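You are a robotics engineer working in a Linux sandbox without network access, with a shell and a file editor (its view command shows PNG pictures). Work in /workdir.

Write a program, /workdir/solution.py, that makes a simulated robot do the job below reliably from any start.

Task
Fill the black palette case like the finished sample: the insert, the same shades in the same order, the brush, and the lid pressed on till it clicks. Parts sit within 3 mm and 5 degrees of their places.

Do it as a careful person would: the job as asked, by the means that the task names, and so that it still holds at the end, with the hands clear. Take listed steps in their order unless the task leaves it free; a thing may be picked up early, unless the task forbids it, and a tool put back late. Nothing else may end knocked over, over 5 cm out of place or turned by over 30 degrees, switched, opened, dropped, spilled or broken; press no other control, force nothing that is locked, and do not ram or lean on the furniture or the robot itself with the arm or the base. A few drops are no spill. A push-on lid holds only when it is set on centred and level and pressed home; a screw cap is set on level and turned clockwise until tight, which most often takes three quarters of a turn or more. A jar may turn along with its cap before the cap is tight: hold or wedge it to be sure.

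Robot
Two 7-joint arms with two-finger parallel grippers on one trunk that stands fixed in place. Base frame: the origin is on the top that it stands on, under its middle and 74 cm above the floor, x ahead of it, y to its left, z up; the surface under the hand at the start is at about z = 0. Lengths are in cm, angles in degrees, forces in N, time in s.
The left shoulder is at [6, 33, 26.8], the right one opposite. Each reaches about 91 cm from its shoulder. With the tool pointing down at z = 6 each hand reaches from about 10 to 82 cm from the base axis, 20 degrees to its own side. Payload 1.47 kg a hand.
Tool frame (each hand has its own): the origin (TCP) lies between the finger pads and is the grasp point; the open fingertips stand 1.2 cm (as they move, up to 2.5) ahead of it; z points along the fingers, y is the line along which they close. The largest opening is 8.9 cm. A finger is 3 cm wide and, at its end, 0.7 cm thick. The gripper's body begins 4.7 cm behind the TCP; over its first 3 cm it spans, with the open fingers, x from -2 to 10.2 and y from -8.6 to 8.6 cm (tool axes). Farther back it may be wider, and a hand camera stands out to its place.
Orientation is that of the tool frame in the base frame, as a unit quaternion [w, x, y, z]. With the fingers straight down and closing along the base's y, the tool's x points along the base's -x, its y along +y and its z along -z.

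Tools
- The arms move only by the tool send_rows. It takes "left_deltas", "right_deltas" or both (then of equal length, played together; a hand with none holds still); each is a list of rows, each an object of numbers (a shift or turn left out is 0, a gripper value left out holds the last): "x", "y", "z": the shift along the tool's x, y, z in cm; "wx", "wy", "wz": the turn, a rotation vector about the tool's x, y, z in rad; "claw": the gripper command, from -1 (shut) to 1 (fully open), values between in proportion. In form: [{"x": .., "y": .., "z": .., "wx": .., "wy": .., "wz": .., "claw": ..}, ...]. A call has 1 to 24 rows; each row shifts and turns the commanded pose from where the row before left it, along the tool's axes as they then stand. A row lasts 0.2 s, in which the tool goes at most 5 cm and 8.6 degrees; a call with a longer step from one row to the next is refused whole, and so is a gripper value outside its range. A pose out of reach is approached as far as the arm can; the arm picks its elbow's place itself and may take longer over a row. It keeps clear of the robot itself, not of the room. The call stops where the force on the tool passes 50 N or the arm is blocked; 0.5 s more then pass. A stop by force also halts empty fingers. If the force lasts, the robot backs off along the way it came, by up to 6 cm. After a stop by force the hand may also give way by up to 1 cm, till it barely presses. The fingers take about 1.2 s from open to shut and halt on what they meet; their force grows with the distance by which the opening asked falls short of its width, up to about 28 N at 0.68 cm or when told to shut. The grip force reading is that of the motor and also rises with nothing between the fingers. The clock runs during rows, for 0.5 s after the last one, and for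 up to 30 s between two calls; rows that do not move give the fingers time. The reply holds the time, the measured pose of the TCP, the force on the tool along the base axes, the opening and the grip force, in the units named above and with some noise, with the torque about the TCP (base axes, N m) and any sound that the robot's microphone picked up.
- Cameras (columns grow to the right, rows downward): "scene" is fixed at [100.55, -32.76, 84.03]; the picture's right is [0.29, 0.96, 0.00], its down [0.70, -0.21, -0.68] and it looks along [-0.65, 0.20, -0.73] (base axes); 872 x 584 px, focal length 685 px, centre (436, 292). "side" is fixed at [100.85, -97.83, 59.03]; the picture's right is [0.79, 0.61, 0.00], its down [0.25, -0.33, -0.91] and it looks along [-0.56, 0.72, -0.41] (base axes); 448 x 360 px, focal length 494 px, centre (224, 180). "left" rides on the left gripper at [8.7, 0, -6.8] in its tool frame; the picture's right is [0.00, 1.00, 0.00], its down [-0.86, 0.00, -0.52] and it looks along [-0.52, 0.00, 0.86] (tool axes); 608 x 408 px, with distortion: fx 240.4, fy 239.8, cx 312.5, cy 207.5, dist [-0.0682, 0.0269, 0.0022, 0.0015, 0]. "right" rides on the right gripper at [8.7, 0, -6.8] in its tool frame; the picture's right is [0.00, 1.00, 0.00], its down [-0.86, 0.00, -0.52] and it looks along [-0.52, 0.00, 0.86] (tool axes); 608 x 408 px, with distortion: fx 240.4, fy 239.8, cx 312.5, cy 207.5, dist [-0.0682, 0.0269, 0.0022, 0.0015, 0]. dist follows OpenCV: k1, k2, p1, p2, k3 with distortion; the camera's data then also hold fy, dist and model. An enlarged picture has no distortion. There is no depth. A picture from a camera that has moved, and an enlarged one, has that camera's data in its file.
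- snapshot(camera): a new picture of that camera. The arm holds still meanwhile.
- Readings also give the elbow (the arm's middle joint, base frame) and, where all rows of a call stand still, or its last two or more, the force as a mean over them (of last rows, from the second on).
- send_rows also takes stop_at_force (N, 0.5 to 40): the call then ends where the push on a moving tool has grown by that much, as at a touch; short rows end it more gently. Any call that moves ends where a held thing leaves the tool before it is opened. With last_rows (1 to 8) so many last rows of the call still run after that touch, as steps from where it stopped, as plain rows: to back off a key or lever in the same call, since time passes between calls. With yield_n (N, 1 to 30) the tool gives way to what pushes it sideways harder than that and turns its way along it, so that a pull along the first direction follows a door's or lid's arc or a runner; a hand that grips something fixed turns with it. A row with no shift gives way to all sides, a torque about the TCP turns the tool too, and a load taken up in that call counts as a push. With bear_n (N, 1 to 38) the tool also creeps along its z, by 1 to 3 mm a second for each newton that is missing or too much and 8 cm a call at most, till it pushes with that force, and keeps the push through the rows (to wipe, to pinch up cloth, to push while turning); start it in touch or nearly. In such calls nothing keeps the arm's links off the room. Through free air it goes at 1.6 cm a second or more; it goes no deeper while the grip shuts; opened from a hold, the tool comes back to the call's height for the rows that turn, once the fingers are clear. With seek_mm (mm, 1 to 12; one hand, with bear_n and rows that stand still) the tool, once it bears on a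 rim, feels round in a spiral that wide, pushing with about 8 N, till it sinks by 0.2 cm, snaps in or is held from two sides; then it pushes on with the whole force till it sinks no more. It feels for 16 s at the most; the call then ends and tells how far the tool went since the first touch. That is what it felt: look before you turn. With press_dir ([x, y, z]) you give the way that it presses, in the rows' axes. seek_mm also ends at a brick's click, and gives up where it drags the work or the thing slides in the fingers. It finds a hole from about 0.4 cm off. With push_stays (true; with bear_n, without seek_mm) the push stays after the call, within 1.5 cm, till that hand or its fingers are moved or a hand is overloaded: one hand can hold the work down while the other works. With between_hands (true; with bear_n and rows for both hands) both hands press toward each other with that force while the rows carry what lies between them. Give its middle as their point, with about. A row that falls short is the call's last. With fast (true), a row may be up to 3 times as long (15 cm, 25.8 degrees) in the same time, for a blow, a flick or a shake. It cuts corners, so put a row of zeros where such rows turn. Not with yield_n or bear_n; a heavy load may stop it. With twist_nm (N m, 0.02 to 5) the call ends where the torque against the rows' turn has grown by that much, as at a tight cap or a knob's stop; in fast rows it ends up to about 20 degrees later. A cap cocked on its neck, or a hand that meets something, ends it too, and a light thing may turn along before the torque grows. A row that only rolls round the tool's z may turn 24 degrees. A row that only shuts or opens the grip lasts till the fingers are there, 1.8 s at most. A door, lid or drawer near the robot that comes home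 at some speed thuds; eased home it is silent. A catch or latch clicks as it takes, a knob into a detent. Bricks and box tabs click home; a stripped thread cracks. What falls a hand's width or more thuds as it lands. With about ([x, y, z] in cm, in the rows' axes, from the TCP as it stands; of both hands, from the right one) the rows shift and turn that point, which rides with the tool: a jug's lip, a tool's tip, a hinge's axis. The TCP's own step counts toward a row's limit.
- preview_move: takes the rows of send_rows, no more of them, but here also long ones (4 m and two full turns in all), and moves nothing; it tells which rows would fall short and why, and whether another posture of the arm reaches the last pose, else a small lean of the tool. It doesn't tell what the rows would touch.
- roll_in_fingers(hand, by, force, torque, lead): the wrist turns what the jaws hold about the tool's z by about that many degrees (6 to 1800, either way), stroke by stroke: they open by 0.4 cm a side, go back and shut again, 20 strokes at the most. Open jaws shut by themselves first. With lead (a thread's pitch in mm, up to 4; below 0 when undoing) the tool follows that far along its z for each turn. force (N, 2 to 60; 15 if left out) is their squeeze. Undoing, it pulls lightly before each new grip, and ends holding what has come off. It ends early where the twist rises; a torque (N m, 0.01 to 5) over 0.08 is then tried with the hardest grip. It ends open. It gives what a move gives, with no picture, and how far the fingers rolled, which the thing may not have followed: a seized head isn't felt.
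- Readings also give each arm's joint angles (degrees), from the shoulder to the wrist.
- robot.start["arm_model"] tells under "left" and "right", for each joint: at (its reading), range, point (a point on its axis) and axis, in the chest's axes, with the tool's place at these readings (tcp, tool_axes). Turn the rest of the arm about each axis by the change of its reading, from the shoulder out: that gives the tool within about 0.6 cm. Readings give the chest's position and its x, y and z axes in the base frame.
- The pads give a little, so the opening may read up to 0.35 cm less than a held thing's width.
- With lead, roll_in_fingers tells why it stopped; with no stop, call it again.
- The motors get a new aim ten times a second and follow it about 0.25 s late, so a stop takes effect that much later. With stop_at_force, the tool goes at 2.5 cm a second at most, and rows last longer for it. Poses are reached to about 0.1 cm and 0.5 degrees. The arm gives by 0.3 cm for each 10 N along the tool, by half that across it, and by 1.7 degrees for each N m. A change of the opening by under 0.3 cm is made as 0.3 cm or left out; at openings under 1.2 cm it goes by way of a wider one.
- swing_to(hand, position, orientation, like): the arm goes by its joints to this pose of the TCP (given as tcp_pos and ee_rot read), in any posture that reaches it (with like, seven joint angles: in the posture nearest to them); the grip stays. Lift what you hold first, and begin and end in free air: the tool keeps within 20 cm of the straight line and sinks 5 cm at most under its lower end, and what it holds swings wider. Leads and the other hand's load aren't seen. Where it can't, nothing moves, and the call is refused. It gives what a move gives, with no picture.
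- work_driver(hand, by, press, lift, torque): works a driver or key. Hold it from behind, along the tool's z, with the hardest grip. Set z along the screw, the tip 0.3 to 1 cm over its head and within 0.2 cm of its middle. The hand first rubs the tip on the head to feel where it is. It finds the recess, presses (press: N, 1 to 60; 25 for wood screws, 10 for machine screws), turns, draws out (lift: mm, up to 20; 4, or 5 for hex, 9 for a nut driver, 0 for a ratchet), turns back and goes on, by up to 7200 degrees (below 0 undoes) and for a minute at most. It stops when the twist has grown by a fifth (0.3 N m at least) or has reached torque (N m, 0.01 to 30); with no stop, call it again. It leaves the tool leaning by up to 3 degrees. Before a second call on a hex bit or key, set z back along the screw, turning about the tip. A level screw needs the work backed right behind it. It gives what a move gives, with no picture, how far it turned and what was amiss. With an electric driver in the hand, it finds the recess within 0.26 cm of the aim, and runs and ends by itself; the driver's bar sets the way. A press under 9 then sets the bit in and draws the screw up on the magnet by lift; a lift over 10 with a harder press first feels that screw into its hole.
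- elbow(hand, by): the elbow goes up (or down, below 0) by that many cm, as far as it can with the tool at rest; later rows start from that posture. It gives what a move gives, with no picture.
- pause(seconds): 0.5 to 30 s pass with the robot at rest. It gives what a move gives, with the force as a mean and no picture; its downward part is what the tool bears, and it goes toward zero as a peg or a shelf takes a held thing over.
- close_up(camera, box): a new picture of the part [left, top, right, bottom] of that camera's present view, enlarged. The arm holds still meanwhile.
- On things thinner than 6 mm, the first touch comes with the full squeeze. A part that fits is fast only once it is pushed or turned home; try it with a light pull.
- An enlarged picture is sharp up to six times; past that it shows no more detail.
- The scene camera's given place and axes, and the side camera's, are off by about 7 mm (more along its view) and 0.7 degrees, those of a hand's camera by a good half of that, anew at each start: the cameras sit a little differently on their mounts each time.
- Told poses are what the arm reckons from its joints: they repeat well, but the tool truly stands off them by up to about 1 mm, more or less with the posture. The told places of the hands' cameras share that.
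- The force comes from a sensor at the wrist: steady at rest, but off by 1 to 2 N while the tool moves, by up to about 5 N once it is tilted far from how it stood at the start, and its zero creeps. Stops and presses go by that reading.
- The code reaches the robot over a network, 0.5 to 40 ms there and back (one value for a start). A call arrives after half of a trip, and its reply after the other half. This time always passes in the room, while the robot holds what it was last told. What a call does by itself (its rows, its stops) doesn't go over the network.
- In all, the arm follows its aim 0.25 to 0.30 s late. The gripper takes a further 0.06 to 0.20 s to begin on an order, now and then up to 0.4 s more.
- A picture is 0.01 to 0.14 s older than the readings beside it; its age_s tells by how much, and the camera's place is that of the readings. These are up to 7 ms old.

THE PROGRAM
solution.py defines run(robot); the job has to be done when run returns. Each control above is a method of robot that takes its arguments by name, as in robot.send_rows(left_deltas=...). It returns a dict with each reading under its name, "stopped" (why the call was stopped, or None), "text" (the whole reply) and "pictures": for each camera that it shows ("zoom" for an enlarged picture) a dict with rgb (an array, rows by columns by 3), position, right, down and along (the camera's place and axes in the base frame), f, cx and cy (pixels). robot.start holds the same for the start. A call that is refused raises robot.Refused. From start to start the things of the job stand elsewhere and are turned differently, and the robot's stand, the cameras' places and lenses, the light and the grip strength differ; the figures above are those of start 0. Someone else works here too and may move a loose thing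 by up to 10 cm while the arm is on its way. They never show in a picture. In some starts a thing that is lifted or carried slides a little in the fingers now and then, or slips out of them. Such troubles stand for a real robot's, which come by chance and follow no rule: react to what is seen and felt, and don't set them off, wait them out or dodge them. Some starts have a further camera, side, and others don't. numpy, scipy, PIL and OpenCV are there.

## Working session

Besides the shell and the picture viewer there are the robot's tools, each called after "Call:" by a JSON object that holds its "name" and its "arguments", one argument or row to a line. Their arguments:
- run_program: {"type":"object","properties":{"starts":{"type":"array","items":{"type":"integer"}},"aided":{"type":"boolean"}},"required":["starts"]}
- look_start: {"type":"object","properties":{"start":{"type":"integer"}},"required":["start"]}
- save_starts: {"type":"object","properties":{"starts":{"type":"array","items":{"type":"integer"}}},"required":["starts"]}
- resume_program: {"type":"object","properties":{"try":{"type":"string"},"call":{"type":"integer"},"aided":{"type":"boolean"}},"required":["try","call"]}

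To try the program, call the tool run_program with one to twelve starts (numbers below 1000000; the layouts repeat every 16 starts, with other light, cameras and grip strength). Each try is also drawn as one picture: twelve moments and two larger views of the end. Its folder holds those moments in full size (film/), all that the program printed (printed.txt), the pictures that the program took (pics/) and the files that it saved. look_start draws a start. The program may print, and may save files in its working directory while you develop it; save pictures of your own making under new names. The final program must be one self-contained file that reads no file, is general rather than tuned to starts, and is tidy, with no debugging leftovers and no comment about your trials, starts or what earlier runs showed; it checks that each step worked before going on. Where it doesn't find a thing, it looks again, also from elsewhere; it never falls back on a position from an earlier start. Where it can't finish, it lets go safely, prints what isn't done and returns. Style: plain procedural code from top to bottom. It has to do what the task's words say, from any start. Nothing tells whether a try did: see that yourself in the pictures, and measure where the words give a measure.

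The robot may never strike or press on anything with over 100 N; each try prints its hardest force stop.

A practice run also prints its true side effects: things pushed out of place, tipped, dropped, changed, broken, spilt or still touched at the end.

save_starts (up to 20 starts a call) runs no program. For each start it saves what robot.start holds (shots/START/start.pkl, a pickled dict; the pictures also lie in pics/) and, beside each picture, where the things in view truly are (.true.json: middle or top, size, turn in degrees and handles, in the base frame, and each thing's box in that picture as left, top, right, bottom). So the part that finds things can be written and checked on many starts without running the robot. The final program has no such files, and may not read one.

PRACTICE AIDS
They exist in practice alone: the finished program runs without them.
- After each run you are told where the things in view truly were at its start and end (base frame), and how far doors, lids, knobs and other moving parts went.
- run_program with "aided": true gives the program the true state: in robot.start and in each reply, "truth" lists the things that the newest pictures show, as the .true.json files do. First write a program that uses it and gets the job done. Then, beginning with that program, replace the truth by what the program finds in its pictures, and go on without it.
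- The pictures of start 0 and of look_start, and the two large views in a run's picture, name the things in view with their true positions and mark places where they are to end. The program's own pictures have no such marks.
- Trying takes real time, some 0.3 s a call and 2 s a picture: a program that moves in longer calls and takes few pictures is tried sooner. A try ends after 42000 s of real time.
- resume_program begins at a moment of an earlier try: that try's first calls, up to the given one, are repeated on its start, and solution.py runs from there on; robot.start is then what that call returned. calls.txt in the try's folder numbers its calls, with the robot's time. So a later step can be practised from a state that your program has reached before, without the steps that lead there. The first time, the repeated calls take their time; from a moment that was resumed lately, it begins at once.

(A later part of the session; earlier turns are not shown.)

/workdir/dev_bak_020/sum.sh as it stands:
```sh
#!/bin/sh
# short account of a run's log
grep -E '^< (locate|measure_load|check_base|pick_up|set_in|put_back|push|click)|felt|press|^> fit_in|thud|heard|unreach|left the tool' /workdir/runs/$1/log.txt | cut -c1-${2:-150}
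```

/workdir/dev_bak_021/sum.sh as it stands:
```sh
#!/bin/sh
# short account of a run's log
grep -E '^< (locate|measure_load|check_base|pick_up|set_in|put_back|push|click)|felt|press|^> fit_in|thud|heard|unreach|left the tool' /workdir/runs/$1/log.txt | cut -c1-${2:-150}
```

```bash
cd /workdir; ls; ls runs 2>/dev/null | tail -20; cat dev/sum.sh; wc -l dev/p*.py
```

```text
dev
dev_bak_020
dev_bak_021
pics
runs
shots
solution.py
start0
tmp
019_start0
019_start1
020_start0
020_start1
021_start0
021_start1
022_start2
022_start3
022_start4
022_start5
022_start6
022_start7
023_start5
024_start5
025_start2
025_start3
025_start4
025_start5
025_start6
025_start7
#!/bin/sh
# short account of a run's log
grep -E '^< (locate|measure_load|check_base|pick_up|set_in|put_back|push|click|nudge|clings.*True)|felt|press|^> fit_in|thud|heard|unreach|left the tool' /workdir/runs/$1/log.txt | cut -c1-${2:-150}
  131 dev/p1_head.py
  189 dev/p2_move.py
  219 dev/p3_see.py
  139 dev/p4_find.py
  249 dev/p5_look.py
  320 dev/p6_work.py
   15 dev/pics.py
 1262 total
```

```bash
cd /workdir; cat dev/p1_head.py dev/p2_move.py dev/p3_see.py
```

```text
"""Fill the palette case like the sample: insert, five shades, brush, then the lid.

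The right hand does the work, guided by its own camera. Poses are 4x4 matrices in the
base frame and lengths are in cm. A part's frame has x along its length and z up.
"""
from itertools import permutations, product
from types import SimpleNamespace

import cv2
import numpy as np
from numpy.linalg import inv, norm
from scipy.ndimage import distance_transform_edt, gaussian_filter1d
from scipy.optimize import least_squares
from scipy.spatial.transform import Rotation

# Each part's length and width, and how far it reaches above and below its frame's origin.
# The origin is on the case's rim, the insert's and a pan's top, the brush's axis and the
# upper edge of the lid's gold band.
SIZE = {
    "case": (16.56, 5.78, 0.0, 1.08),
    "insert": (15.9, 5.1, 0.0, 1.1),
    "pan": (2.6, 2.6, 0.0, 0.4),
    "brush": (11.8, 0.65, 0.325, 0.325),
    "lid": (16.6, 5.8, 0.68, 0.35),
}
CASE_DEPTH = 0.68
INSERT_TOP = SIZE["insert"][3] - CASE_DEPTH
WELLS = [(3.08 * i, 0.8) for i in range(-2, 3)]
WELL_DEPTH = 0.42
SLOT_Y, SLOT_DEPTH = -1.58, 0.5
POWDER_RADIUS = 1.25
FERRULE = (2.42, 4.65)
BAND_THICKNESS = 0.08
SAMPLE_TILT, SAMPLE_HEIGHT = 30.0, 2.5

# Heights over the case's rim at which a part is looked for, the tilt to expect of it,
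# and how far below its top it is gripped.
LEVELS = {"case": (0.0,), "insert": (0.0, 0.9), "pan": (0.5, -0.7), "brush": (0.1, -0.7), "lid": (-0.75, 0.4)}
TILT_SPREAD = {"case": 0.5, "insert": 5.0, "pan": 12.0, "brush": 5.0, "lid": 5.0}
GRIP_DEPTH = {"insert": 0.7, "pan": 0.47, "brush": 0.6, "lid": 0.85}

SHOULDER = np.array([6.0, -33.0])
WORK_AREA = np.array([42.0, -18.0, 2.0])
FREE_HEIGHT = 10.5
FULL_OPENING = 8.88
DOWN = np.diag([1.0, -1.0, -1.0, 1.0])
ROW_KEYS = ("x", "y", "z", "wx", "wy", "wz")
WHOLE_VIEW, VIEW_PAST_FINGERS = (0, 0, 608, 408), (121, 10, 486, 255)
CELL = 0.15
GOOD_FIT = 0.6
TRIES = 10


class GiveUp(Exception):
    """The job cannot go on."""


# ---------------------------------------------------------------- geometry

def frame(x=0.0, y=0.0, z=0.0, yaw=0.0, pitch=0.0, roll=0.0):
    pose = np.eye(4)
    pose[:3, :3] = Rotation.from_euler("ZYX", [yaw, pitch, roll], degrees=True).as_matrix()
    pose[:3, 3] = x, y, z
    return pose


def from_vector(vector):
    pose = np.eye(4)
    pose[:3, :3] = Rotation.from_rotvec(vector[3:]).as_matrix()
    pose[:3, 3] = vector[:3]
    return pose


def to_vector(pose):
    return np.r_[pose[:3, 3], Rotation.from_matrix(pose[:3, :3]).as_rotvec()]


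def transform(pose, points):
    return np.asarray(points, float) @ pose[:3, :3].T + pose[:3, 3]


def heading(pose):
    return np.degrees(np.arctan2(pose[1, 0], pose[0, 0]))


def lean(pose):
    return np.degrees(np.arccos(min(1.0, abs(pose[2, 2]))))


def wrap(angle):
    return (angle + 180.0) % 360.0 - 180.0


def levelled(pose):
    return frame(*pose[:3, 3], heading(pose))


def at_height(pose, z):
    return frame(z=z - pose[2, 3]) @ pose


def apart(a, b):
    """Horizontal distance between two poses."""
    return norm(a[:2, 3] - b[:2, 3])


def gap(a, b):
    """Distance in cm and angle in degrees between two poses."""
    step = to_vector(inv(a) @ b)
    return norm(step[:3]), np.degrees(norm(step[3:]))


def turned_like(pose, other):
    """The pose or its half turn, whichever heads the other's way."""
    return pose if abs(wrap(heading(pose) - heading(other))) < 90 else pose @ frame(yaw=180)


def corners(kind, pose, margin=0.0):
    length, width, above, below = SIZE[kind]
    return transform(pose, [(x * (length / 2 + margin), y * (width / 2 + margin), z)
                            for x in (-1, 1) for y in (-1, 1) for z in (above, -below)])


def covers(thing, points, margin):
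    """Which points lie over or under the thing, counting it wider by the margin."""
    local = np.abs(transform(inv(levelled(thing.pose)), points)[..., :2])
    if thing.kind == "pan":
        return norm(local, axis=-1) < SIZE["pan"][0] / 2 + margin
    return np.all(local < np.array(SIZE[thing.kind][:2]) / 2 + margin, axis=-1)


# ---------------------------------------------------------------- moving

def tool_pose(reply, hand="right"):
    w, x, y, z = reply[hand + "_ee_rot"]
    return from_vector(np.r_[reply[hand + "_tcp_pos"], Rotation.from_quat([x, y, z, w]).as_rotvec()])


def opening(job):
    return job.reply["right_gripper_width"]


def tip_reach(width):
    """How far the fingertips stand ahead of the TCP: the fingers swing on 5.5 cm links."""
    return np.sqrt(5.5 ** 2 - (width / 2 - 0.89) ** 2) - 3.0


def tip_height(job):
    return tool_pose(job.reply)[2, 3] - tip_reach(opening(job))


def wrist_turn(pose):
    """How far the wrist is turned from the middle of its range, and the heading of that middle."""
    x, y = pose[:2, 3] - SHOULDER
    middle = np.degrees(np.arctan2(y, x)) + 10.0
    return wrap(heading(pose) - middle), middle


def easier_way(pose):
    """The pose or its half turn, whichever the wrist takes more easily."""
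    return min((pose, pose @ frame(yaw=180)), key=lambda option: abs(wrist_turn(option)[0]))


def path(start, goal, step=4.0, turn=8.0):
    """Poses along a straight move that turns the way round which the wrist's range allows."""
    spin = sum(wrist_turn(goal)) - sum(wrist_turn(start)) if gap(start, goal)[1] > 10 else 0.0
    tilt = to_vector(frame(yaw=-spin) @ goal @ inv(start))[3:]
    shift = goal[:3, 3] - start[:3, 3]
    count = int(max(norm(shift) / step, (abs(spin) + np.degrees(norm(tilt))) / turn)) + 1
    poses = []
    for share in np.arange(count + 1) / count:
        poses.append(frame(yaw=spin * share) @ from_vector(np.r_[0, 0, 0, tilt * share]) @ start)
        poses[-1][:3, 3] = start[:3, 3] + shift * share
    return poses


def rows_along(poses):
    return [dict(zip(ROW_KEYS, to_vector(inv(a) @ b).tolist())) for a, b in zip(poses, poses[1:])]


def reachable(job, goal):
    """Can the arm go up, across and down to the goal?"""
    height = max(job.aim[2, 3], goal[2, 3], FREE_HEIGHT)
    stops = job.aim, at_height(job.aim, height), at_height(goal, height), goal
    rows = [row for a, b in zip(stops, stops[1:]) for row in rows_along(path(a, b, 30.0, 60.0))]
    try:
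        return "fall short" not in job.robot.preview_move(right_deltas=rows)["text"]
    except job.robot.Refused:
        return False


def play(job, rows, **options):
    """Send rows to the right arm, and listen for the lid's click."""
    job.reply = job.robot.send_rows(right_deltas=rows, **options)
    job.clicked |= any(sound in str(job.reply.get("heard")) for sound in ("click", "snap"))


def send(job, goal, step=4.0, **options):
    """One straight move of the commanded pose. False if it was stopped on the way."""
    rows = rows_along(path(job.aim, goal, step))
    for first in range(0, len(rows), 24):
        play(job, rows[first:first + 24], **options)
        if job.reply["stopped"]:
            job.aim = tool_pose(job.reply)
            return False
    job.aim = goal
    return True


def move(job, goal, step=4.0):
    """Move in a straight line and check that the tool got there."""
    for _ in range(2):
        if not send(job, goal, step):
            return False
        distance, angle = gap(tool_pose(job.reply), goal)
        if distance < 0.45 and angle < 1.5:
            return True
        job.aim = tool_pose(job.reply)
    return False


def lower(job, goal, force):
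    """Ease down to the goal in short stages, each correcting the joints' lag. False at a touch."""
    resting = job.reply["right_wrist_force"][2]
    for _ in range(25):
        error = to_vector(inv(tool_pose(job.reply)) @ goal)
        if error[2] < 0.03:
            return True
        step = 0.6 * error
        step[2] = min(error[2], 0.25)
        free = send(job, job.aim @ from_vector(step), 0.1, stop_at_force=force)
        if not free or job.reply["right_wrist_force"][2] - resting > force:
            return False
    return False


def swing(job, goal):
    """Go by the joints to the goal, in the posture that leaves the wrist room both ways."""
    turn, middle = wrist_turn(goal)
    x, y, z, w = Rotation.from_matrix(goal[:3, :3]).as_quat().tolist()
    try:
        job.reply = job.robot.swing_to(hand="right", position=goal[:3, 3].tolist(), orientation=[w, x, y, z],
                                       like=[float(middle), -15.0, -10.0, 115.0, 0.0, 75.0, float(-turn)])
    except job.robot.Refused:
        return False
    job.aim = tool_pose(job.reply)
    return gap(job.aim, goal)[0] < 2


def set_opening(job, width, sink=0.0):
    claw = float(np.clip(2 * width / FULL_OPENING - 1, -1, 1))
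    play(job, [{"claw": claw, "z": float(sink)}])
    job.aim = tool_pose(job.reply) if job.reply["stopped"] else job.aim @ frame(z=sink)
    job.reply = job.robot.pause(seconds=0.5)


def park_left_arm(job):
    start = tool_pose(job.reply, "left")
    goal = frame(35, 33, max(start[2, 3], 30), 150) @ DOWN
    turn, shift = to_vector(goal @ inv(start))[3:], goal[:3, 3] - start[:3, 3]
    poses = []
    for share in np.linspace(0, 1, 25):
        poses.append(from_vector(np.r_[0, 0, 0, turn * share]) @ start)
        poses[-1][:3, 3] = start[:3, 3] + shift * share
    job.reply = job.robot.send_rows(left_deltas=rows_along(poses))
    if apart(tool_pose(job.reply, "left"), goal) > 15:
        raise GiveUp("the left arm does not get out of the way")


# ---------------------------------------------------------------- keeping clear

def finger_points(width):
    """Points on the fingers' tips and outer sides, in the tool frame."""
    outline = (0, 0), (0.35, 0), (0.7, 0), (1.05, 1.8), (1.4, 3.5), (2.3, 4.6), (4.0, 6.1)
    return np.array([(x, side * (width / 2 + out), tip_reach(width) - up)
                     for x in np.linspace(-1.5, 1.5, 5) for side in (-1, 1) for out, up in outline])


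def skyline(job, points, margin, without=None):
    """How high the known things stand at these places, counting each wider by the margin."""
    heights = np.full(len(points), -np.inf)
    for thing in job.things:
        if thing is not without and thing.pose is not None:
            under = covers(thing, points, margin)
            heights[under] = np.maximum(heights[under], corners(thing.kind, thing.pose)[:, 2].max())
    if job.sample is not None:
        uphill = -job.sample[:2, 2] / norm(job.sample[:2, 2])
        up, along = ((points[:, :2] - job.sample[:2, 3]) @ np.column_stack([uphill, job.sample[:2, 0]])).T
        under = (np.abs(along) < 9.1 + margin) & (np.abs(up - 1.7) < 4.8 + margin)
        slope = np.minimum(0.8 + (up + margin) * np.tan(np.radians(SAMPLE_TILT)), 2.4)
        heights[under] = np.maximum(heights, job.sample[2, 3] + slope)[under]
    return heights


def safe_height(job, start, goal):
    """The lowest height of the TCP at which the fingers and their load pass over everything."""
    points = finger_points(opening(job))
    if job.held is not None:
        length, width, _, below = SIZE[job.held.kind]
        underside = list(product(np.linspace(-length, length, 13) / 2, (-width / 2, 0, width / 2), [-below]))
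        points = np.vstack([points, transform(job.in_hand, underside)])
    swept = np.vstack([transform(at_height(pose, 0), points) for pose in path(start, goal, 1.5)])
    tops = np.maximum(skyline(job, swept, 1.2, job.held), job.rim + 0.7)
    return np.max(tops + 0.9 - swept[:, 2])


def travel(job, goal):
    """Go up, across and down to the goal. A load is carried slowly and as low as it safely can be."""
    if job.held is None and apart(job.aim, goal) > 8:
        height = FREE_HEIGHT
    else:
        height = safe_height(job, job.aim, goal)
    step = 4.0 if job.held is None else 2.5
    if job.aim[2, 3] < height - 0.2 and not move(job, at_height(job.aim, height), 1.0):
        return False
    if goal[2, 3] < height - 0.2 and not move(job, at_height(goal, height), step):
        return False
    return move(job, goal, step)


# ---------------------------------------------------------------- pictures

def camera_pose(picture):
    axes = np.column_stack([picture["right"], picture["down"], picture["along"]])
    return from_vector(np.r_[picture["position"], Rotation.from_matrix(axes).as_rotvec()])


def hand_for_eye(job, eye, yaw, tilt=0.0):
    """The tool pose that brings the camera to this place. Tilt turns its view downward."""
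    pose = frame(yaw=yaw) @ DOWN @ frame(pitch=tilt)
    return frame(*(eye - (pose @ job.mount @ job.correction)[:3, 3])) @ pose


def take_picture(job, box):
    job.reply = job.robot.pause(seconds=0.5)
    picture = job.robot.close_up(camera="right", box=[int(edge) for edge in box])["pictures"]["zoom"]
    return SimpleNamespace(rgb=picture["rgb"].astype(np.float32), told=camera_pose(picture), f=picture["f"],
                           centre=np.array([picture["cx"], picture["cy"]]), tool=tool_pose(job.reply),
                           opening=opening(job), screens=job.screens)


def look_at(job, points):
    """An enlarged picture that takes in these points."""
    lens = job.lens
    local = transform(inv(tool_pose(job.reply) @ job.mount @ job.correction), points)
    rays = np.clip(local[:, :2] / np.maximum(local[:, 2:], 1.0), -1.5, 1.5)
    pixels = rays * lens["f"] + (lens["cx"], lens["cy"])
    limit = np.array(lens["rgb"].shape[1::-1])
    half = limit * np.clip(np.max(np.ptp(pixels, axis=0) / limit), 1 / 6, 1) / 2
    middle = np.clip((pixels.min(0) + pixels.max(0)) / 2, half, limit - half)
    return take_picture(job, np.r_[middle - half, middle + half])


def project(view, points, correction):
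    local = transform(inv(view.told @ correction), points)
    return view.centre + view.f * local[..., :2] / np.maximum(local[..., 2:], 1e-3)


def hidden(view, points, correction):
    """Which points lie behind the fingers, or in line with one of the view's screening rectangles."""
    camera = (view.told @ correction)[:3, 3]
    eye = transform(inv(view.tool), camera)
    rays = transform(inv(view.tool), points) - eye
    half, tip = view.opening / 2, tip_reach(view.opening)
    covered = np.zeros(rays.shape[:-1], bool)
    for x in (1.6, 0.8, 0.0, -0.8, -1.6):
        share = (x - eye[0]) / np.minimum(rays[..., 0], -1e-6)
        y, z = np.abs(eye[1] + share * rays[..., 1]), eye[2] + share * rays[..., 2]
        finger = (y > half - 0.15) & (y < half + 1.6) & (z < tip + 0.15)
        linkage = (y > half - 0.4) & (z < tip - 3.4)
        covered |= (share < 1) & (finger | linkage)
    for pose, half_size in view.screens:
        eye = transform(inv(pose), camera)
        rays = transform(inv(pose), points) - eye
        spots = eye[:2] + rays[..., :2] * eye[2] / np.maximum(-rays[..., 2:], 1e-6)
        covered |= np.all(np.abs(spots) < half_size, axis=-1)
    return covered


def colours_at(view, points, correction):
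    """The colours seen at an array of points; NaN where the picture does not show them."""
    pixels = (project(view, points, correction) - 0.5).astype(np.float32)
    colours = cv2.remap(view.rgb, pixels.reshape(len(points), -1, 2), None, cv2.INTER_LINEAR,
                        borderValue=(np.nan,) * 3).reshape(points.shape)
    colours[hidden(view, points, correction)] = np.nan
    return colours


def woodness(rgb):
    return rgb[..., 0] - 0.82 * rgb[..., 2]


def hue(rgb):
    light = np.log(rgb + 8)
    return light - light.mean(axis=-1, keepdims=True)


def goldness(rgb):
    return np.log((rgb[..., 0] + 8) / (rgb[..., 2] + 8))


# ---------------------------------------------------------------- measuring a part by its edges

def rectangle_edges(kind, eye):
    """The case's and the insert's outer edges, or the inner edges of the lid's band, as the eye sees them."""
    length, width, _, below = SIZE[kind]
    signal, corner = {"case": (woodness, 2.0),
                      "insert": (lambda rgb: -rgb[..., 2], 0.4),
                      "lid": (lambda rgb: 100 * goldness(rgb), 0.4)}[kind]
    edges = []
    for out, along, half, span in (((1, 0, 0), (0, 1, 0), length / 2, width / 2),
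                                   ((0, 1, 0), (1, 0, 0), width / 2, length / 2)):
        for outward in (np.array(out), -np.array(out)):
            facing = (eye @ outward - half) / eye[2]
            points = half * outward + np.outer(np.linspace(corner - span, span - corner, 36 if span > 4 else 18), along)
            if kind == "lid":
                points -= BAND_THICKNESS * outward + (0, 0, below * (facing < 0))
            # A black wall that faces the eye mirrors the board, which leaves no clear edge.
            if kind != "case" or facing < 0.02:
                edges.append((points, outward, along, signal))
    return edges


def pan_edges(colour):
    """Four quarters of the powder's outline: going outward, the first place where its hue ends."""
    def left_behind(rgb):
        change = norm(hue(rgb) - hue(colour), axis=-1) / max(norm(hue(colour)), 0.15)
        return 100 * np.maximum.accumulate(np.minimum(change, 0.85), axis=1)

    edges = []
    for angles in np.radians(np.arange(-42, 318, 6)).reshape(4, -1):
        outward = np.column_stack([np.cos(angles), np.sin(angles), 0 * angles])
        edges.append((POWDER_RADIUS * outward, outward, np.cross((0, 0, 1), outward), left_behind))
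    return edges


def brush_edges(eye):
    """Both flanks of the handle and its ferrule, the handle's end, and where the two meet."""
    def past_the_black(rgb):
        light = np.minimum.accumulate(np.log(rgb[:, ::-1, 0] + 8), axis=1)[:, ::-1]
        return 40 * np.minimum(light, light[:, :1] + 0.7)

    def flank(rgb):
        return np.where(stations[:, None] < FERRULE[0], rgb[..., 0], -100 * goldness(rgb))

    radius, end, axis = SIZE["brush"][1] / 2, -SIZE["brush"][0] / 2, np.array([1.0, 0, 0])
    stations = np.r_[np.linspace(-4.8, FERRULE[0] - 0.4, 30), np.linspace(FERRULE[0] + 0.4, FERRULE[1] - 0.3, 8)]
    facing = eye * (0, 1, 1) / norm(eye[1:])
    side = np.cross(axis, facing)
    angles = np.linspace(-0.8, 0.8, 9)
    arc = np.outer(np.cos(angles), facing) + np.outer(np.sin(angles), side)
    tangent = np.cross(axis, arc)
    return [(np.outer(stations, axis) + radius * side, side, axis, flank),
            (np.outer(stations, axis) - radius * side, -side, axis, flank),
            (FERRULE[0] * axis + radius * arc, axis, tangent, lambda rgb: rgb[..., 0] - rgb[..., 2]),
            (end * axis + 0.2 * arc * np.sign(eye[0] - end), -axis, tangent, past_the_black)]


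def find_edges(view, kind, pose, correction, reach):
    """Search across each edge of the part, out to reach, for where the picture shows it."""
    eye = (inv(pose) @ view.told @ correction)[:3, 3]
    if kind == "pan":
        edges = pan_edges(powder_colour(view, pose, correction))
    else:
        edges = brush_edges(eye) if kind == "brush" else rectangle_edges(kind, eye)
    across = np.linspace(-reach, reach, 41)
    pitch = across[1] - across[0]
    found = []
    for number, (points, outward, along, signal) in enumerate(edges):
        outward, along = np.broadcast_to(outward, points.shape), np.broadcast_to(along, points.shape)
        strips = (points[:, None, None] + across[:, None, None] * outward[:, None, None]
                  + np.linspace(-0.08, 0.08, 5)[:, None] * along[:, None, None])
        profile = signal(colours_at(view, transform(pose, strips), correction).mean(axis=2))
        pixel = np.median(norm(points - eye, axis=1)) / view.f
        blur = max(0.7, 0.9 * pixel / pitch)
        slope = gaussian_filter1d(profile, blur, axis=1, order=1, mode="nearest") * blur * 2.5
        seen = np.isfinite(slope).all(axis=1)
        slope = np.nan_to_num(slope)
        peak = (slope * (1 - 0.4 * (across / reach) ** 2))[:, 1:-1].argmax(axis=1) + 1
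        before, top, after = (slope[np.arange(len(points)), peak + k] for k in (-1, 0, 1))
        offset = across[peak] + pitch * np.clip(0.5 * (after - before) / np.maximum(2 * top - before - after, 1e-6), -1, 1)
        spot = project(view, transform(pose, points + offset[:, None] * outward), correction)
        tangent = project(view, transform(pose, points + offset[:, None] * outward + 0.01 * along), correction) - spot
        normal = tangent[:, ::-1] * (1, -1) / norm(tangent, axis=1, keepdims=True)
        found.append(np.column_stack([points, spot, normal * pixel, top > 7, 0 * top + number])[seen])
    return np.vstack(found + [np.zeros((0, 9))])


def powder_colour(view, pose, correction):
    """The colour in the middle of a pan, from its darker half so that glare does not count."""
    x, y = np.meshgrid(np.linspace(-0.65, 0.65, 12), np.linspace(-0.65, 0.65, 12))
    colours = colours_at(view, transform(pose, np.dstack([x, y, 0 * x])), correction).reshape(-1, 3)
    colours = colours[np.isfinite(colours).all(axis=1)]
    if len(colours) < 20:
        return np.full(3, 128.0)
    return np.median(colours[np.argsort(colours.sum(axis=1))[:len(colours) // 2]], axis=0)


def edge_errors(view, edges, pose, correction):
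    return ((project(view, transform(pose, edges[:, :3]), correction) - edges[:, 3:5]) * edges[:, 5:7]).sum(axis=1)


def fit_part(job, views, kind, guess, reach, z_spread, tilt_spread, calibrate=False, min_sides=2):
    """Fit the part's pose to its edges, and with calibrate also the camera's seat on the hand.

    Returns the pose and, from 0 to 1, how well the edges bear it out.
    """
    # Glare makes a pan look larger, by an amount of its own in each view; shadows blur the brush's outline.
    extras = [0.6] * 3 + [0.012] * 3 if calibrate else [0.04] * len(views) * (kind == "pan")
    slack = 0.1 if kind == "brush" else 0.03
    turn = np.radians([tilt_spread, tilt_spread, 0.01 if kind == "pan" else 20.0])
    spread = np.r_[2 * reach, 2 * reach, z_spread, turn, extras]
    state = np.zeros(len(spread))

    def unpack(state):
        return guess @ from_vector(state[:6]), from_vector(state[6:]) if calibrate else job.correction

    def errors(state):
        swells = np.clip(state[6:], -0.1, 0.1) if kind == "pan" else np.zeros(len(views))
        return np.concatenate([edge_errors(view, found, *unpack(state)) - swell
                               for view, found, swell in zip(views, edges, swells)])

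    def residuals(state):
        misses = errors(state) * strong / max(width / 8, slack / 2)
        return np.r_[np.sign(misses) * np.sqrt(np.log1p(misses ** 2)) / 3, state / spread]

    finest = max(0.12, 2 * slack, 2.2 * norm(views[0].told[:3, 3] - guess[:3, 3]) / views[0].f)
    for width in np.maximum(reach * np.array([1, 0.6, 0.3, 0]), finest):
        edges = [find_edges(view, kind, *unpack(state), width) for view in views]
        strong, sides = np.vstack(edges)[:, 7:].T
        state = least_squares(residuals, state, x_scale=spread, max_nfev=25).x
    pose, job.correction = unpack(state)
    good = strong * (np.abs(errors(state)) < slack + 0.4 * norm(np.vstack(edges)[:, 5:7], axis=1))
    shares = sorted(good[sides == side].mean() for side in np.unique(sides) if np.sum(sides == side) >= 4)
    if len(shares) < min_sides:
        return pose, 0.0
    return pose, (np.mean(shares) + shares[int(len(shares) > 3)]) / 2
```

```bash
cd /workdir; cat dev/p4_find.py dev/p5_look.py
```

```text
# ---------------------------------------------------------------- finding parts in a top view

def top_view(job, view, z):
    """The picture laid onto the level plane at height z: colours, their places, and which were seen."""
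    eye = view.told @ job.correction
    rows, columns = view.rgb.shape[:2]
    pixels = np.array([(0, 0), (columns, 0), (0, rows), (columns, rows)])
    rays = np.c_[(pixels - view.centre) / view.f, np.ones(4)] @ eye[:3, :3].T
    spots = eye[:2, 3] + rays[:, :2] * (z - eye[2, 3]) / np.minimum(rays[:, 2:], -0.5)
    cells = round(min(norm(spots - spots.mean(axis=0), axis=1).max() + 3, 45) / CELL)
    x, y = np.meshgrid(*(middle + CELL * np.arange(-cells, cells + 1) for middle in spots.mean(axis=0)))
    points = np.dstack([x, y, np.full_like(x, z)])
    rgb = colours_at(view, points, job.correction)
    seen = np.isfinite(rgb[..., 0])
    nearest = distance_transform_edt(~seen, return_distances=False, return_indices=True)
    return np.nan_to_num(rgb[tuple(nearest)]), points, seen


def patch_reader(image):
    """A function giving, for every cell at once, the mean over a box at an offset from that cell."""
    blurred = {}

    def patch(x, y, length, width):
        size = tuple(2 * int(side / CELL / 2) + 1 for side in (length, width))
        if size not in blurred:
            blurred[size] = cv2.blur(image, size)
        return np.roll(blurred[size], (-round(y / CELL), -round(x / CELL)), axis=(0, 1))
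    return patch


def round_the_sides(kind, contrast):
    """Score of a rectangle: the contrast of its sides, the weaker ones counting most."""
    length, width = SIZE[kind][:2]

    def score(patch):
        sides = []
        for s in (-1, 1):
            sides.append(contrast(lambda out, thick: patch(s * (length / 2 + out), 0, thick, width - 1)))
            for x in (-length / 4, length / 4):
                sides.append(contrast(lambda out, thick: patch(x, s * (width / 2 + out), length / 2 - 1, thick)))
        return 0.6 * np.min(sides, axis=0) + 0.4 * np.mean(sides, axis=0)
    return score


def brush_score(patch):
    """A dark handle that ends where it should, with a golden ferrule ahead of it."""
    def stands_out(x, length):
        return patch(x, 0, length, 0.4) - np.maximum(patch(x, -0.7, length, 0.4), patch(x, 0.7, length, 0.4))
    handle = [stands_out(-2.7, 4.0), stands_out(1.1, 2.2), patch(-5.3, 0, 0.7, 0.4) - patch(-6.5, 0, 0.7, 0.4)]
    return np.minimum(np.min(handle, axis=0)[..., 0], 0.2 + 2 * stands_out(4.0, 2.8)[..., 1])


def row_score(patch):
    return np.sort([patch(x, 0, 0.3, 0.3) for x, _ in WELLS], axis=0)[:4].mean(axis=0)


def disc_scores(rgb):
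    """Near 1 where a disc of a pan's size has one colour and differs from all around it."""
    patch = patch_reader(rgb)
    middle = patch(0, 0, 1.0, 1.0)
    scores = []
    for angle in np.radians(np.arange(0, 360, 30)):
        inner, outer = (patch(r * np.cos(angle), r * np.sin(angle), 0.4, 0.4) for r in (0.85, 1.6))
        scores.append(np.minimum(norm(outer - inner, axis=2), 45) - 0.7 * np.minimum(norm(inner - middle, axis=2), 80))
    return np.sort(scores, axis=0)[1:9].mean(axis=0) / 45


def best_turn(image, score, angles):
    """For every cell, the best score over these headings, and that heading."""
    size = image.shape[1::-1]
    best, best_angle = np.full(image.shape[:2], -np.inf), np.zeros(image.shape[:2])
    for angle in angles:
        turn = cv2.getRotationMatrix2D(((size[0] - 1) / 2, (size[1] - 1) / 2), float(angle), 1.0)
        turned = cv2.warpAffine(image, turn, size, borderMode=cv2.BORDER_REPLICATE)
        scores = cv2.warpAffine(score(patch_reader(turned)), turn, size, flags=cv2.WARP_INVERSE_MAP | cv2.INTER_LINEAR)
        best_angle[scores > best] = angle
        best = np.maximum(best, scores)
    return best, best_angle


def candidates(job, view, kind, z):
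    """Scores and rough poses of what looks like this kind of part at height z, the likeliest first."""
    rgb, points, seen = top_view(job, view, z)
    half_turn = range(0, 180, 2)
    if kind == "pan":
        scores, angles, floor = disc_scores(rgb), np.zeros(seen.shape), 0.45
    elif kind == "sample":
        (scores, angles), floor = best_turn(disc_scores(rgb), row_score, half_turn), 0.3
    elif kind == "case":
        step = round_the_sides(kind, lambda strip: strip(0.6, 0.6) - strip(-0.9, 1.4))
        (scores, angles), floor = best_turn(np.log(np.maximum(woodness(rgb), 10)), step, half_turn), 0.3
    elif kind == "insert":
        step = round_the_sides(kind, lambda strip: strip(-0.25, 0.3) - strip(0.35, 0.3))
        (scores, angles), floor = best_turn(np.log(rgb[..., 2] + 8), step, half_turn), 0.08
    elif kind == "lid":
        lines = cv2.dilate(cv2.morphologyEx(goldness(rgb), cv2.MORPH_TOPHAT, np.ones((5, 5))), np.ones((3, 3)))
        ridge = round_the_sides(kind, lambda strip: strip(0, 0.3) - (strip(-0.8, 0.3) + strip(0.7, 0.3)) / 2)
        (scores, angles), floor = best_turn(np.minimum(8 * lines, 1) * seen, ridge, half_turn), 0.12
    else:
        dark_and_gold = np.dstack([-np.log(rgb[..., 0] + 8), goldness(rgb)])
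        (scores, angles), floor = best_turn(dark_and_gold, brush_score, range(0, 360, 3)), 0.25
    scores[~seen] = 0
    found = []
    while scores.max() > floor and len(found) < (16 if kind == "pan" else 3):
        cell = np.unravel_index(scores.argmax(), scores.shape)
        found.append((scores[cell], frame(*points[cell], angles[cell])))
        scores[norm(points - points[cell], axis=2) < 2] = 0
    return found


def facing_its_wells(job, view, pose):
    """The insert's pose or its half turn, whichever has the wells' dark rims where they are seen."""
    angles = np.radians(np.arange(0, 360, 10))
    ring = np.column_stack([np.cos(angles), np.sin(angles), 0 * angles])
    rings = np.array([[(x, y, 0) + r * ring for x, y in WELLS] for r in (0.9, 1.2, 1.28, 1.36, 1.55)])

    def rim_contrast(option):
        light = colours_at(view, transform(option, rings), job.correction).mean(axis=-1)
        return np.nansum(np.clip(np.minimum(light[0], light[4]) - light[1:4].min(axis=0), -15, 15))
    return max((pose, pose @ frame(yaw=180)), key=rim_contrast)


def shade_gap(a, b):
    """Difference of two colours, in which brightness counts for less than hue."""
    return np.hypot(norm(hue(a) - hue(b)), 0.2 * np.log(np.mean(a + 8) / np.mean(b + 8)))


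def match_shades(wanted, offered):
    """Which offered colour is each wanted one? The sample's lid dims them all alike and adds a haze."""
    orders = np.array(list(permutations(range(len(offered)), len(wanted))))
    x = np.array(offered)[orders].reshape(len(orders), -1)
    x -= x.mean(axis=1, keepdims=True)
    y = np.ravel(wanted) - np.mean(wanted)
    gain = np.clip(x @ y / (x * x).sum(axis=1), 0.4, 1.3)
    misfit = norm((y - gain[:, None] * x).reshape(len(orders), -1, 3), axis=2)
    best = norm(misfit, axis=1).argmin()
    return orders[best], misfit[best].max()


# ---------------------------------------------------------------- looking for things

def new_thing(name, kind, pose=None, colour=None):
    return SimpleNamespace(name=name, kind=kind, pose=pose, colour=colour, base=None, seat=None,
                           first_grip=None, first_place=None, done=False)


def has_its_colour(job, thing, view, pose):
    """Is an insert at this pose white, and a pan nearer to its own shade than to other shades or an empty well?"""
    if thing is job.insert:
        face = [(x, y, 0) for x in np.linspace(-7, 7, 15) for y in (-2.3, -0.9, 2.35)]
        blue = colours_at(view, transform(pose, [face]), job.correction)[..., 2]
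        return np.sum(blue > 0.8 * np.median(view.rgb[..., 2])) > 0.6 * np.isfinite(blue).sum()
    if thing.kind != "pan" or thing is job.held:
        return True
    colour = powder_colour(view, pose, job.correction)
    rivals = [other for other in job.things if other.colour is not None]
    nearest = min(rivals, key=lambda rival: shade_gap(rival.colour, colour))
    return nearest is thing and shade_gap(thing.colour, colour) < 0.4


def sightings(job, view, thing, levels):
    """Rough poses of what may be the thing in this picture, the likeliest first."""
    hits = [hit for z in levels for hit in candidates(job, view, thing.kind, z)]
    found = []
    for _, pose in sorted(hits, key=lambda hit: -hit[0]):
        if all(apart(pose, other) > 1 for other in found) and has_its_colour(job, thing, view, pose):
            found.append(pose)
    return found


def recognise(job, view, thing, guess, levels, z_spread):
    """The thing's pose in a close picture, at the guess or else anywhere in it; None if it is not there."""
    def fit_from(start):
        pose, quality = fit_part(job, [view], thing.kind, start, 0.55, z_spread, TILT_SPREAD[thing.kind])
        return pose, quality * (abs(pose[2, 3] - start[2, 3]) < 1.6 and has_its_colour(job, thing, view, pose))

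    fits = [fit_from(guess)]
    if fits[0][1] < 0.9:
        fits += [fit_from(start) for start in sightings(job, view, thing, levels)[:3]]
    pose, quality = max(fits, key=lambda fit: fit[1])
    if quality < GOOD_FIT:
        return None
    if thing is job.insert:
        return facing_its_wells(job, view, pose)
    return pose if thing is job.brush else turned_like(pose, guess)


def levels_for(job, thing):
    return job.rim + np.array(LEVELS[thing.kind])


def view_from_above(job, kind, pose, yaw, aside):
    """A close picture of a part at this pose, from over its end and a little aside; None if out of reach."""
    goal = hand_for_eye(job, transform(frame(*pose[:3, 3], yaw), (7.8, aside, 13.5)), yaw)
    goal = at_height(goal, max(goal[2, 3], safe_height(job, goal, goal)))
    if reachable(job, goal) and travel(job, goal):
        return look_at(job, corners(kind, pose, 1.3))
    return None


def close_look(job, thing, guess):
    """Look at the guess twice from just above it, from either end, and note the thing's pose if it is there."""
    ahead = heading(easier_way(levelled(job.case.pose if thing.kind == "pan" else guess)))
    for yaw in (ahead, ahead + 180):
        first = view_from_above(job, thing.kind, guess, yaw, 2.2)
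        pose = first and recognise(job, first, thing, guess, levels_for(job, thing), 1.0)
        second = pose is not None and view_from_above(job, thing.kind, pose, yaw, -2.2)
        if not second:
            continue
        pose, quality = fit_part(job, [first, second], thing.kind, pose, 0.4, 1.0, TILT_SPREAD[thing.kind])
        if quality > GOOD_FIT:
            thing.pose = pose
            if thing.kind == "pan":
                thing.colour = powder_colour(second, pose, job.correction)
            elif thing is job.insert and thing.colour is None:
                thing.colour = powder_colour(second, pose @ frame(*WELLS[2]), job.correction)
            return True
    return False


def wide_views(job, spot=None):
    """Pictures from high up: first of the spot, then all along the bench, from ever other places."""
    case = easier_way(levelled(job.case.pose))
    stations = [] if spot is None else [(spot, 28, 0), (spot, 34, 180)]
    stations += [(transform(case, (x, y, 0)), 36, turn)
                 for y, turn in ((0, 180), (-10, 0), (10, 0)) for x in (-24, -8, 8, 24)]
    for place, height, turn in stations:
        goal = hand_for_eye(job, (*place[:2], job.rim + height), heading(case) + turn, 14)
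        if reachable(job, goal) and travel(job, goal):
            yield take_picture(job, VIEW_PAST_FINGERS)


def locate(job, thing):
    """Measure the thing from close by: where it was last, or else wherever wider looks show it."""
    set_opening(job, min(SIZE[thing.kind][1] + 3, FULL_OPENING))
    if thing.pose is not None and close_look(job, thing, thing.pose):
        return
    for view in wide_views(job, None if thing.pose is None else thing.pose[:3, 3]):
        for pose in sightings(job, view, thing, levels_for(job, thing))[:2]:
            if close_look(job, thing, turned_like(pose, thing.pose) if thing is job.case else pose):
                return
    raise GiveUp(f"the {thing.name} is nowhere to be seen")


# ---------------------------------------------------------------- getting ready

def calibrate_camera(job, guess):
    """Fit the case and the camera's seat on the hand to views from all round. True if the case is there."""
    stations = [((7, 0, 16), 0, 0), ((7, 5, 16), 0, 0), ((7, -5, 16), 0, 0), ((2, 0, 22), 0, 20),
                ((-7, 0, 16), 180, 0), ((-7, 5, 16), 180, 0), ((-7, -5, 16), 180, 0), ((-2, 0, 22), 180, 20),
                ((0, 2, 20), 90, 20), ((0, -2, 20), -90, 20)]
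    goals = [hand_for_eye(job, transform(guess, eye), heading(guess) + yaw, tilt) for eye, yaw, tilt in stations]
    views = []
    for goal in sorted(goals, key=lambda goal: -wrist_turn(goal)[0]):
        if abs(wrist_turn(goal)[0]) < 140 and reachable(job, goal) and travel(job, goal):
            views.append(look_at(job, corners("case", guess, 1.8)))
    if len(views) < 5:
        return False
    pose, quality = fit_part(job, views, "case", guess, 1.2, 2.0, 0.3, calibrate=True)
    if quality < 0.8:
        job.correction = np.eye(4)
        return False
    job.case.pose, job.rim = levelled(pose), pose[2, 3]
    return True


def find_case(job):
    for shift, yaw in (((0, 0), 45), ((-12, 12), 90), ((10, -12), 0), ((0, 0), -45)):
        if swing(job, hand_for_eye(job, WORK_AREA + (*shift, 42), yaw, 20)):
            view = take_picture(job, WHOLE_VIEW)
            for _, guess in candidates(job, view, "case", job.rim)[:2]:
                pose, quality = fit_part(job, [view], "case", guess, 0.8, 0.5, 0.5)
                if quality > GOOD_FIT and calibrate_camera(job, levelled(pose)):
                    return
    raise GiveUp("the case is nowhere to be seen")


def touch_down(job, spot):
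    """Set the shut fingers down on this level spot. True if they met it at about its height."""
    goal = easier_way(levelled(spot)) @ frame(z=tip_reach(0)) @ DOWN
    if not travel(job, frame(z=1.8) @ goal):
        return False
    set_opening(job, 0)
    return not lower(job, frame(z=-0.6) @ goal, 3) and tip_height(job) < spot[2, 3] + 0.9


def rise(job, by=3.0):
    if not move(job, frame(z=by) @ job.aim, 0.6):
        raise GiveUp("the hand cannot rise")


def feel_height(job):
    """Touch the case's floor, and make the camera's heights agree with the fingertips'."""
    locate(job, job.case)
    floor = job.case.pose @ frame(z=-CASE_DEPTH)
    if not touch_down(job, floor):
        raise GiveUp("the case's floor is not where it was seen")
    offset = tip_height(job) - floor[2, 3]
    job.correction = inv(job.mount) @ frame(z=-offset) @ job.mount @ job.correction
    job.case.pose = frame(z=offset) @ job.case.pose
    job.rim = job.case.pose[2, 3]
    rise(job)
    set_opening(job, FULL_OPENING)


def sample_in(job, view):
    """The pose of the sample's insert in this picture, or None."""
    for _, row in candidates(job, view, "sample", job.rim + SAMPLE_HEIGHT + 0.4)[:2]:
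        guesses = [row @ frame(yaw=yaw, roll=roll) @ frame(y=-WELLS[0][1])
                   for yaw in (0, 180) for roll in (SAMPLE_TILT, -SAMPLE_TILT)]
        pose, quality = max((fit_part(job, [view], "insert", guess, 0.5, 0.5, 2.0) for guess in guesses), key=lambda fit: fit[1])
        if quality > GOOD_FIT:
            return facing_its_wells(job, view, pose)
    return None


def read_sample(job, rough):
    """Look at the sample from several sides. Returns each look's five shades, and which way its brush points."""
    looks, gold = [], 0.0
    for turn, back in ((-40, 8), (0, 13), (40, 8)):
        way = frame(*rough[:3, 3], np.degrees(np.arctan2(rough[1, 2], rough[0, 2])) + turn)
        goal = hand_for_eye(job, transform(way, (back, 0, 22)), heading(way), 10)
        if not (reachable(job, goal) and travel(job, goal)):
            continue
        view = look_at(job, corners("case", rough, 1.5))
        pose, quality = fit_part(job, [view], "insert", rough, 0.6, 1.0, 3.0)
        if quality > GOOD_FIT:
            job.sample = pose
            looks.append([powder_colour(view, pose @ frame(x, y), job.correction) for x, y in WELLS])
            ends = np.array([[(side * x, SLOT_Y, 0) for x in np.linspace(2.8, 5.4, 20)] for side in (1, -1)])
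            ahead, behind = np.nan_to_num(goldness(colours_at(view, transform(pose, ends), job.correction))).mean(axis=1)
            gold += ahead - behind
    return looks, 0 if gold > 0 else 180


def note_things(job, view, best):
    """Note where this picture shows the insert, the brush, the lid and any pans not met before."""
    for thing in (job.insert, job.brush, job.lid):
        for score, pose in candidates(job, view, thing.kind, levels_for(job, thing)[0])[:1]:
            if score > best.get(thing.name, 0):
                best[thing.name], thing.pose = score, pose
    for score, pose in candidates(job, view, "pan", job.rim + LEVELS["pan"][0]):
        if score > 0.78 and not any(covers(thing, pose[:3, 3], 0.5) for thing in job.things if thing.pose is not None):
            job.things.append(new_thing("spare pan", "pan", pose, powder_colour(view, pose, job.correction)))


def survey(job):
    """Find the sample and the parts. Returns the pans in the sample's order, and its brush's heading."""
    views, best, looks, brush_turn, noted = [], {}, [], 0, 0
    for view in wide_views(job):
        views.append(view)
        if len(views) < 4:
            continue
        for seen in sorted(views[noted:], key=lambda seen: apart(seen.told, job.case.pose)):
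            rough = None if looks else sample_in(job, seen)
            if rough is not None:
                looks, brush_turn = read_sample(job, rough)
        if not looks:
            continue
        job.screens[:] = [(job.sample @ frame(z=0.3), (8.7, 3.4))]
        for seen in views[noted:]:
            note_things(job, seen, best)
        noted = len(views)
        pans = [thing for thing in job.things if thing.kind == "pan"][:12]
        if len(pans) >= len(WELLS):
            order, misfit = min((match_shades(look, [pan.colour for pan in pans]) for look in looks), key=lambda match: match[1])
            if misfit < 35:
                return [pans[i] for i in order], brush_turn
    raise GiveUp("the sample's shades are not all among the pans" if looks else "the sample is nowhere to be seen")


def plan(job):
    """The parts in the order of the work, each with its seat: on its base, at a height over the case's rim."""
    pans, brush_turn = survey(job)
    job.case.pose = turned_like(job.case.pose, job.sample)
    job.insert.base, job.insert.seat = job.case, frame(z=INSERT_TOP)
    for number, (pan, well) in enumerate(zip(pans, WELLS), 1):
        pan.name, pan.base = f"shade {number}", job.insert
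        pan.seat = frame(*well, INSERT_TOP + SIZE["pan"][3] - WELL_DEPTH)
    job.brush.base = job.lid.base = job.insert
    job.brush.seat = frame(0, SLOT_Y, INSERT_TOP + SIZE["brush"][3] - SLOT_DEPTH, brush_turn)
    job.lid.seat = frame(z=SIZE["lid"][3])
    # The nearest wells are filled first, so that no pan is carried over an empty well of another shade.
    if sum(transform(inv(job.case.pose), pan.pose[:3, 3])[0] for pan in pans) > 0:
        pans.reverse()
    return [job.insert, *pans, job.brush, job.lid]
```

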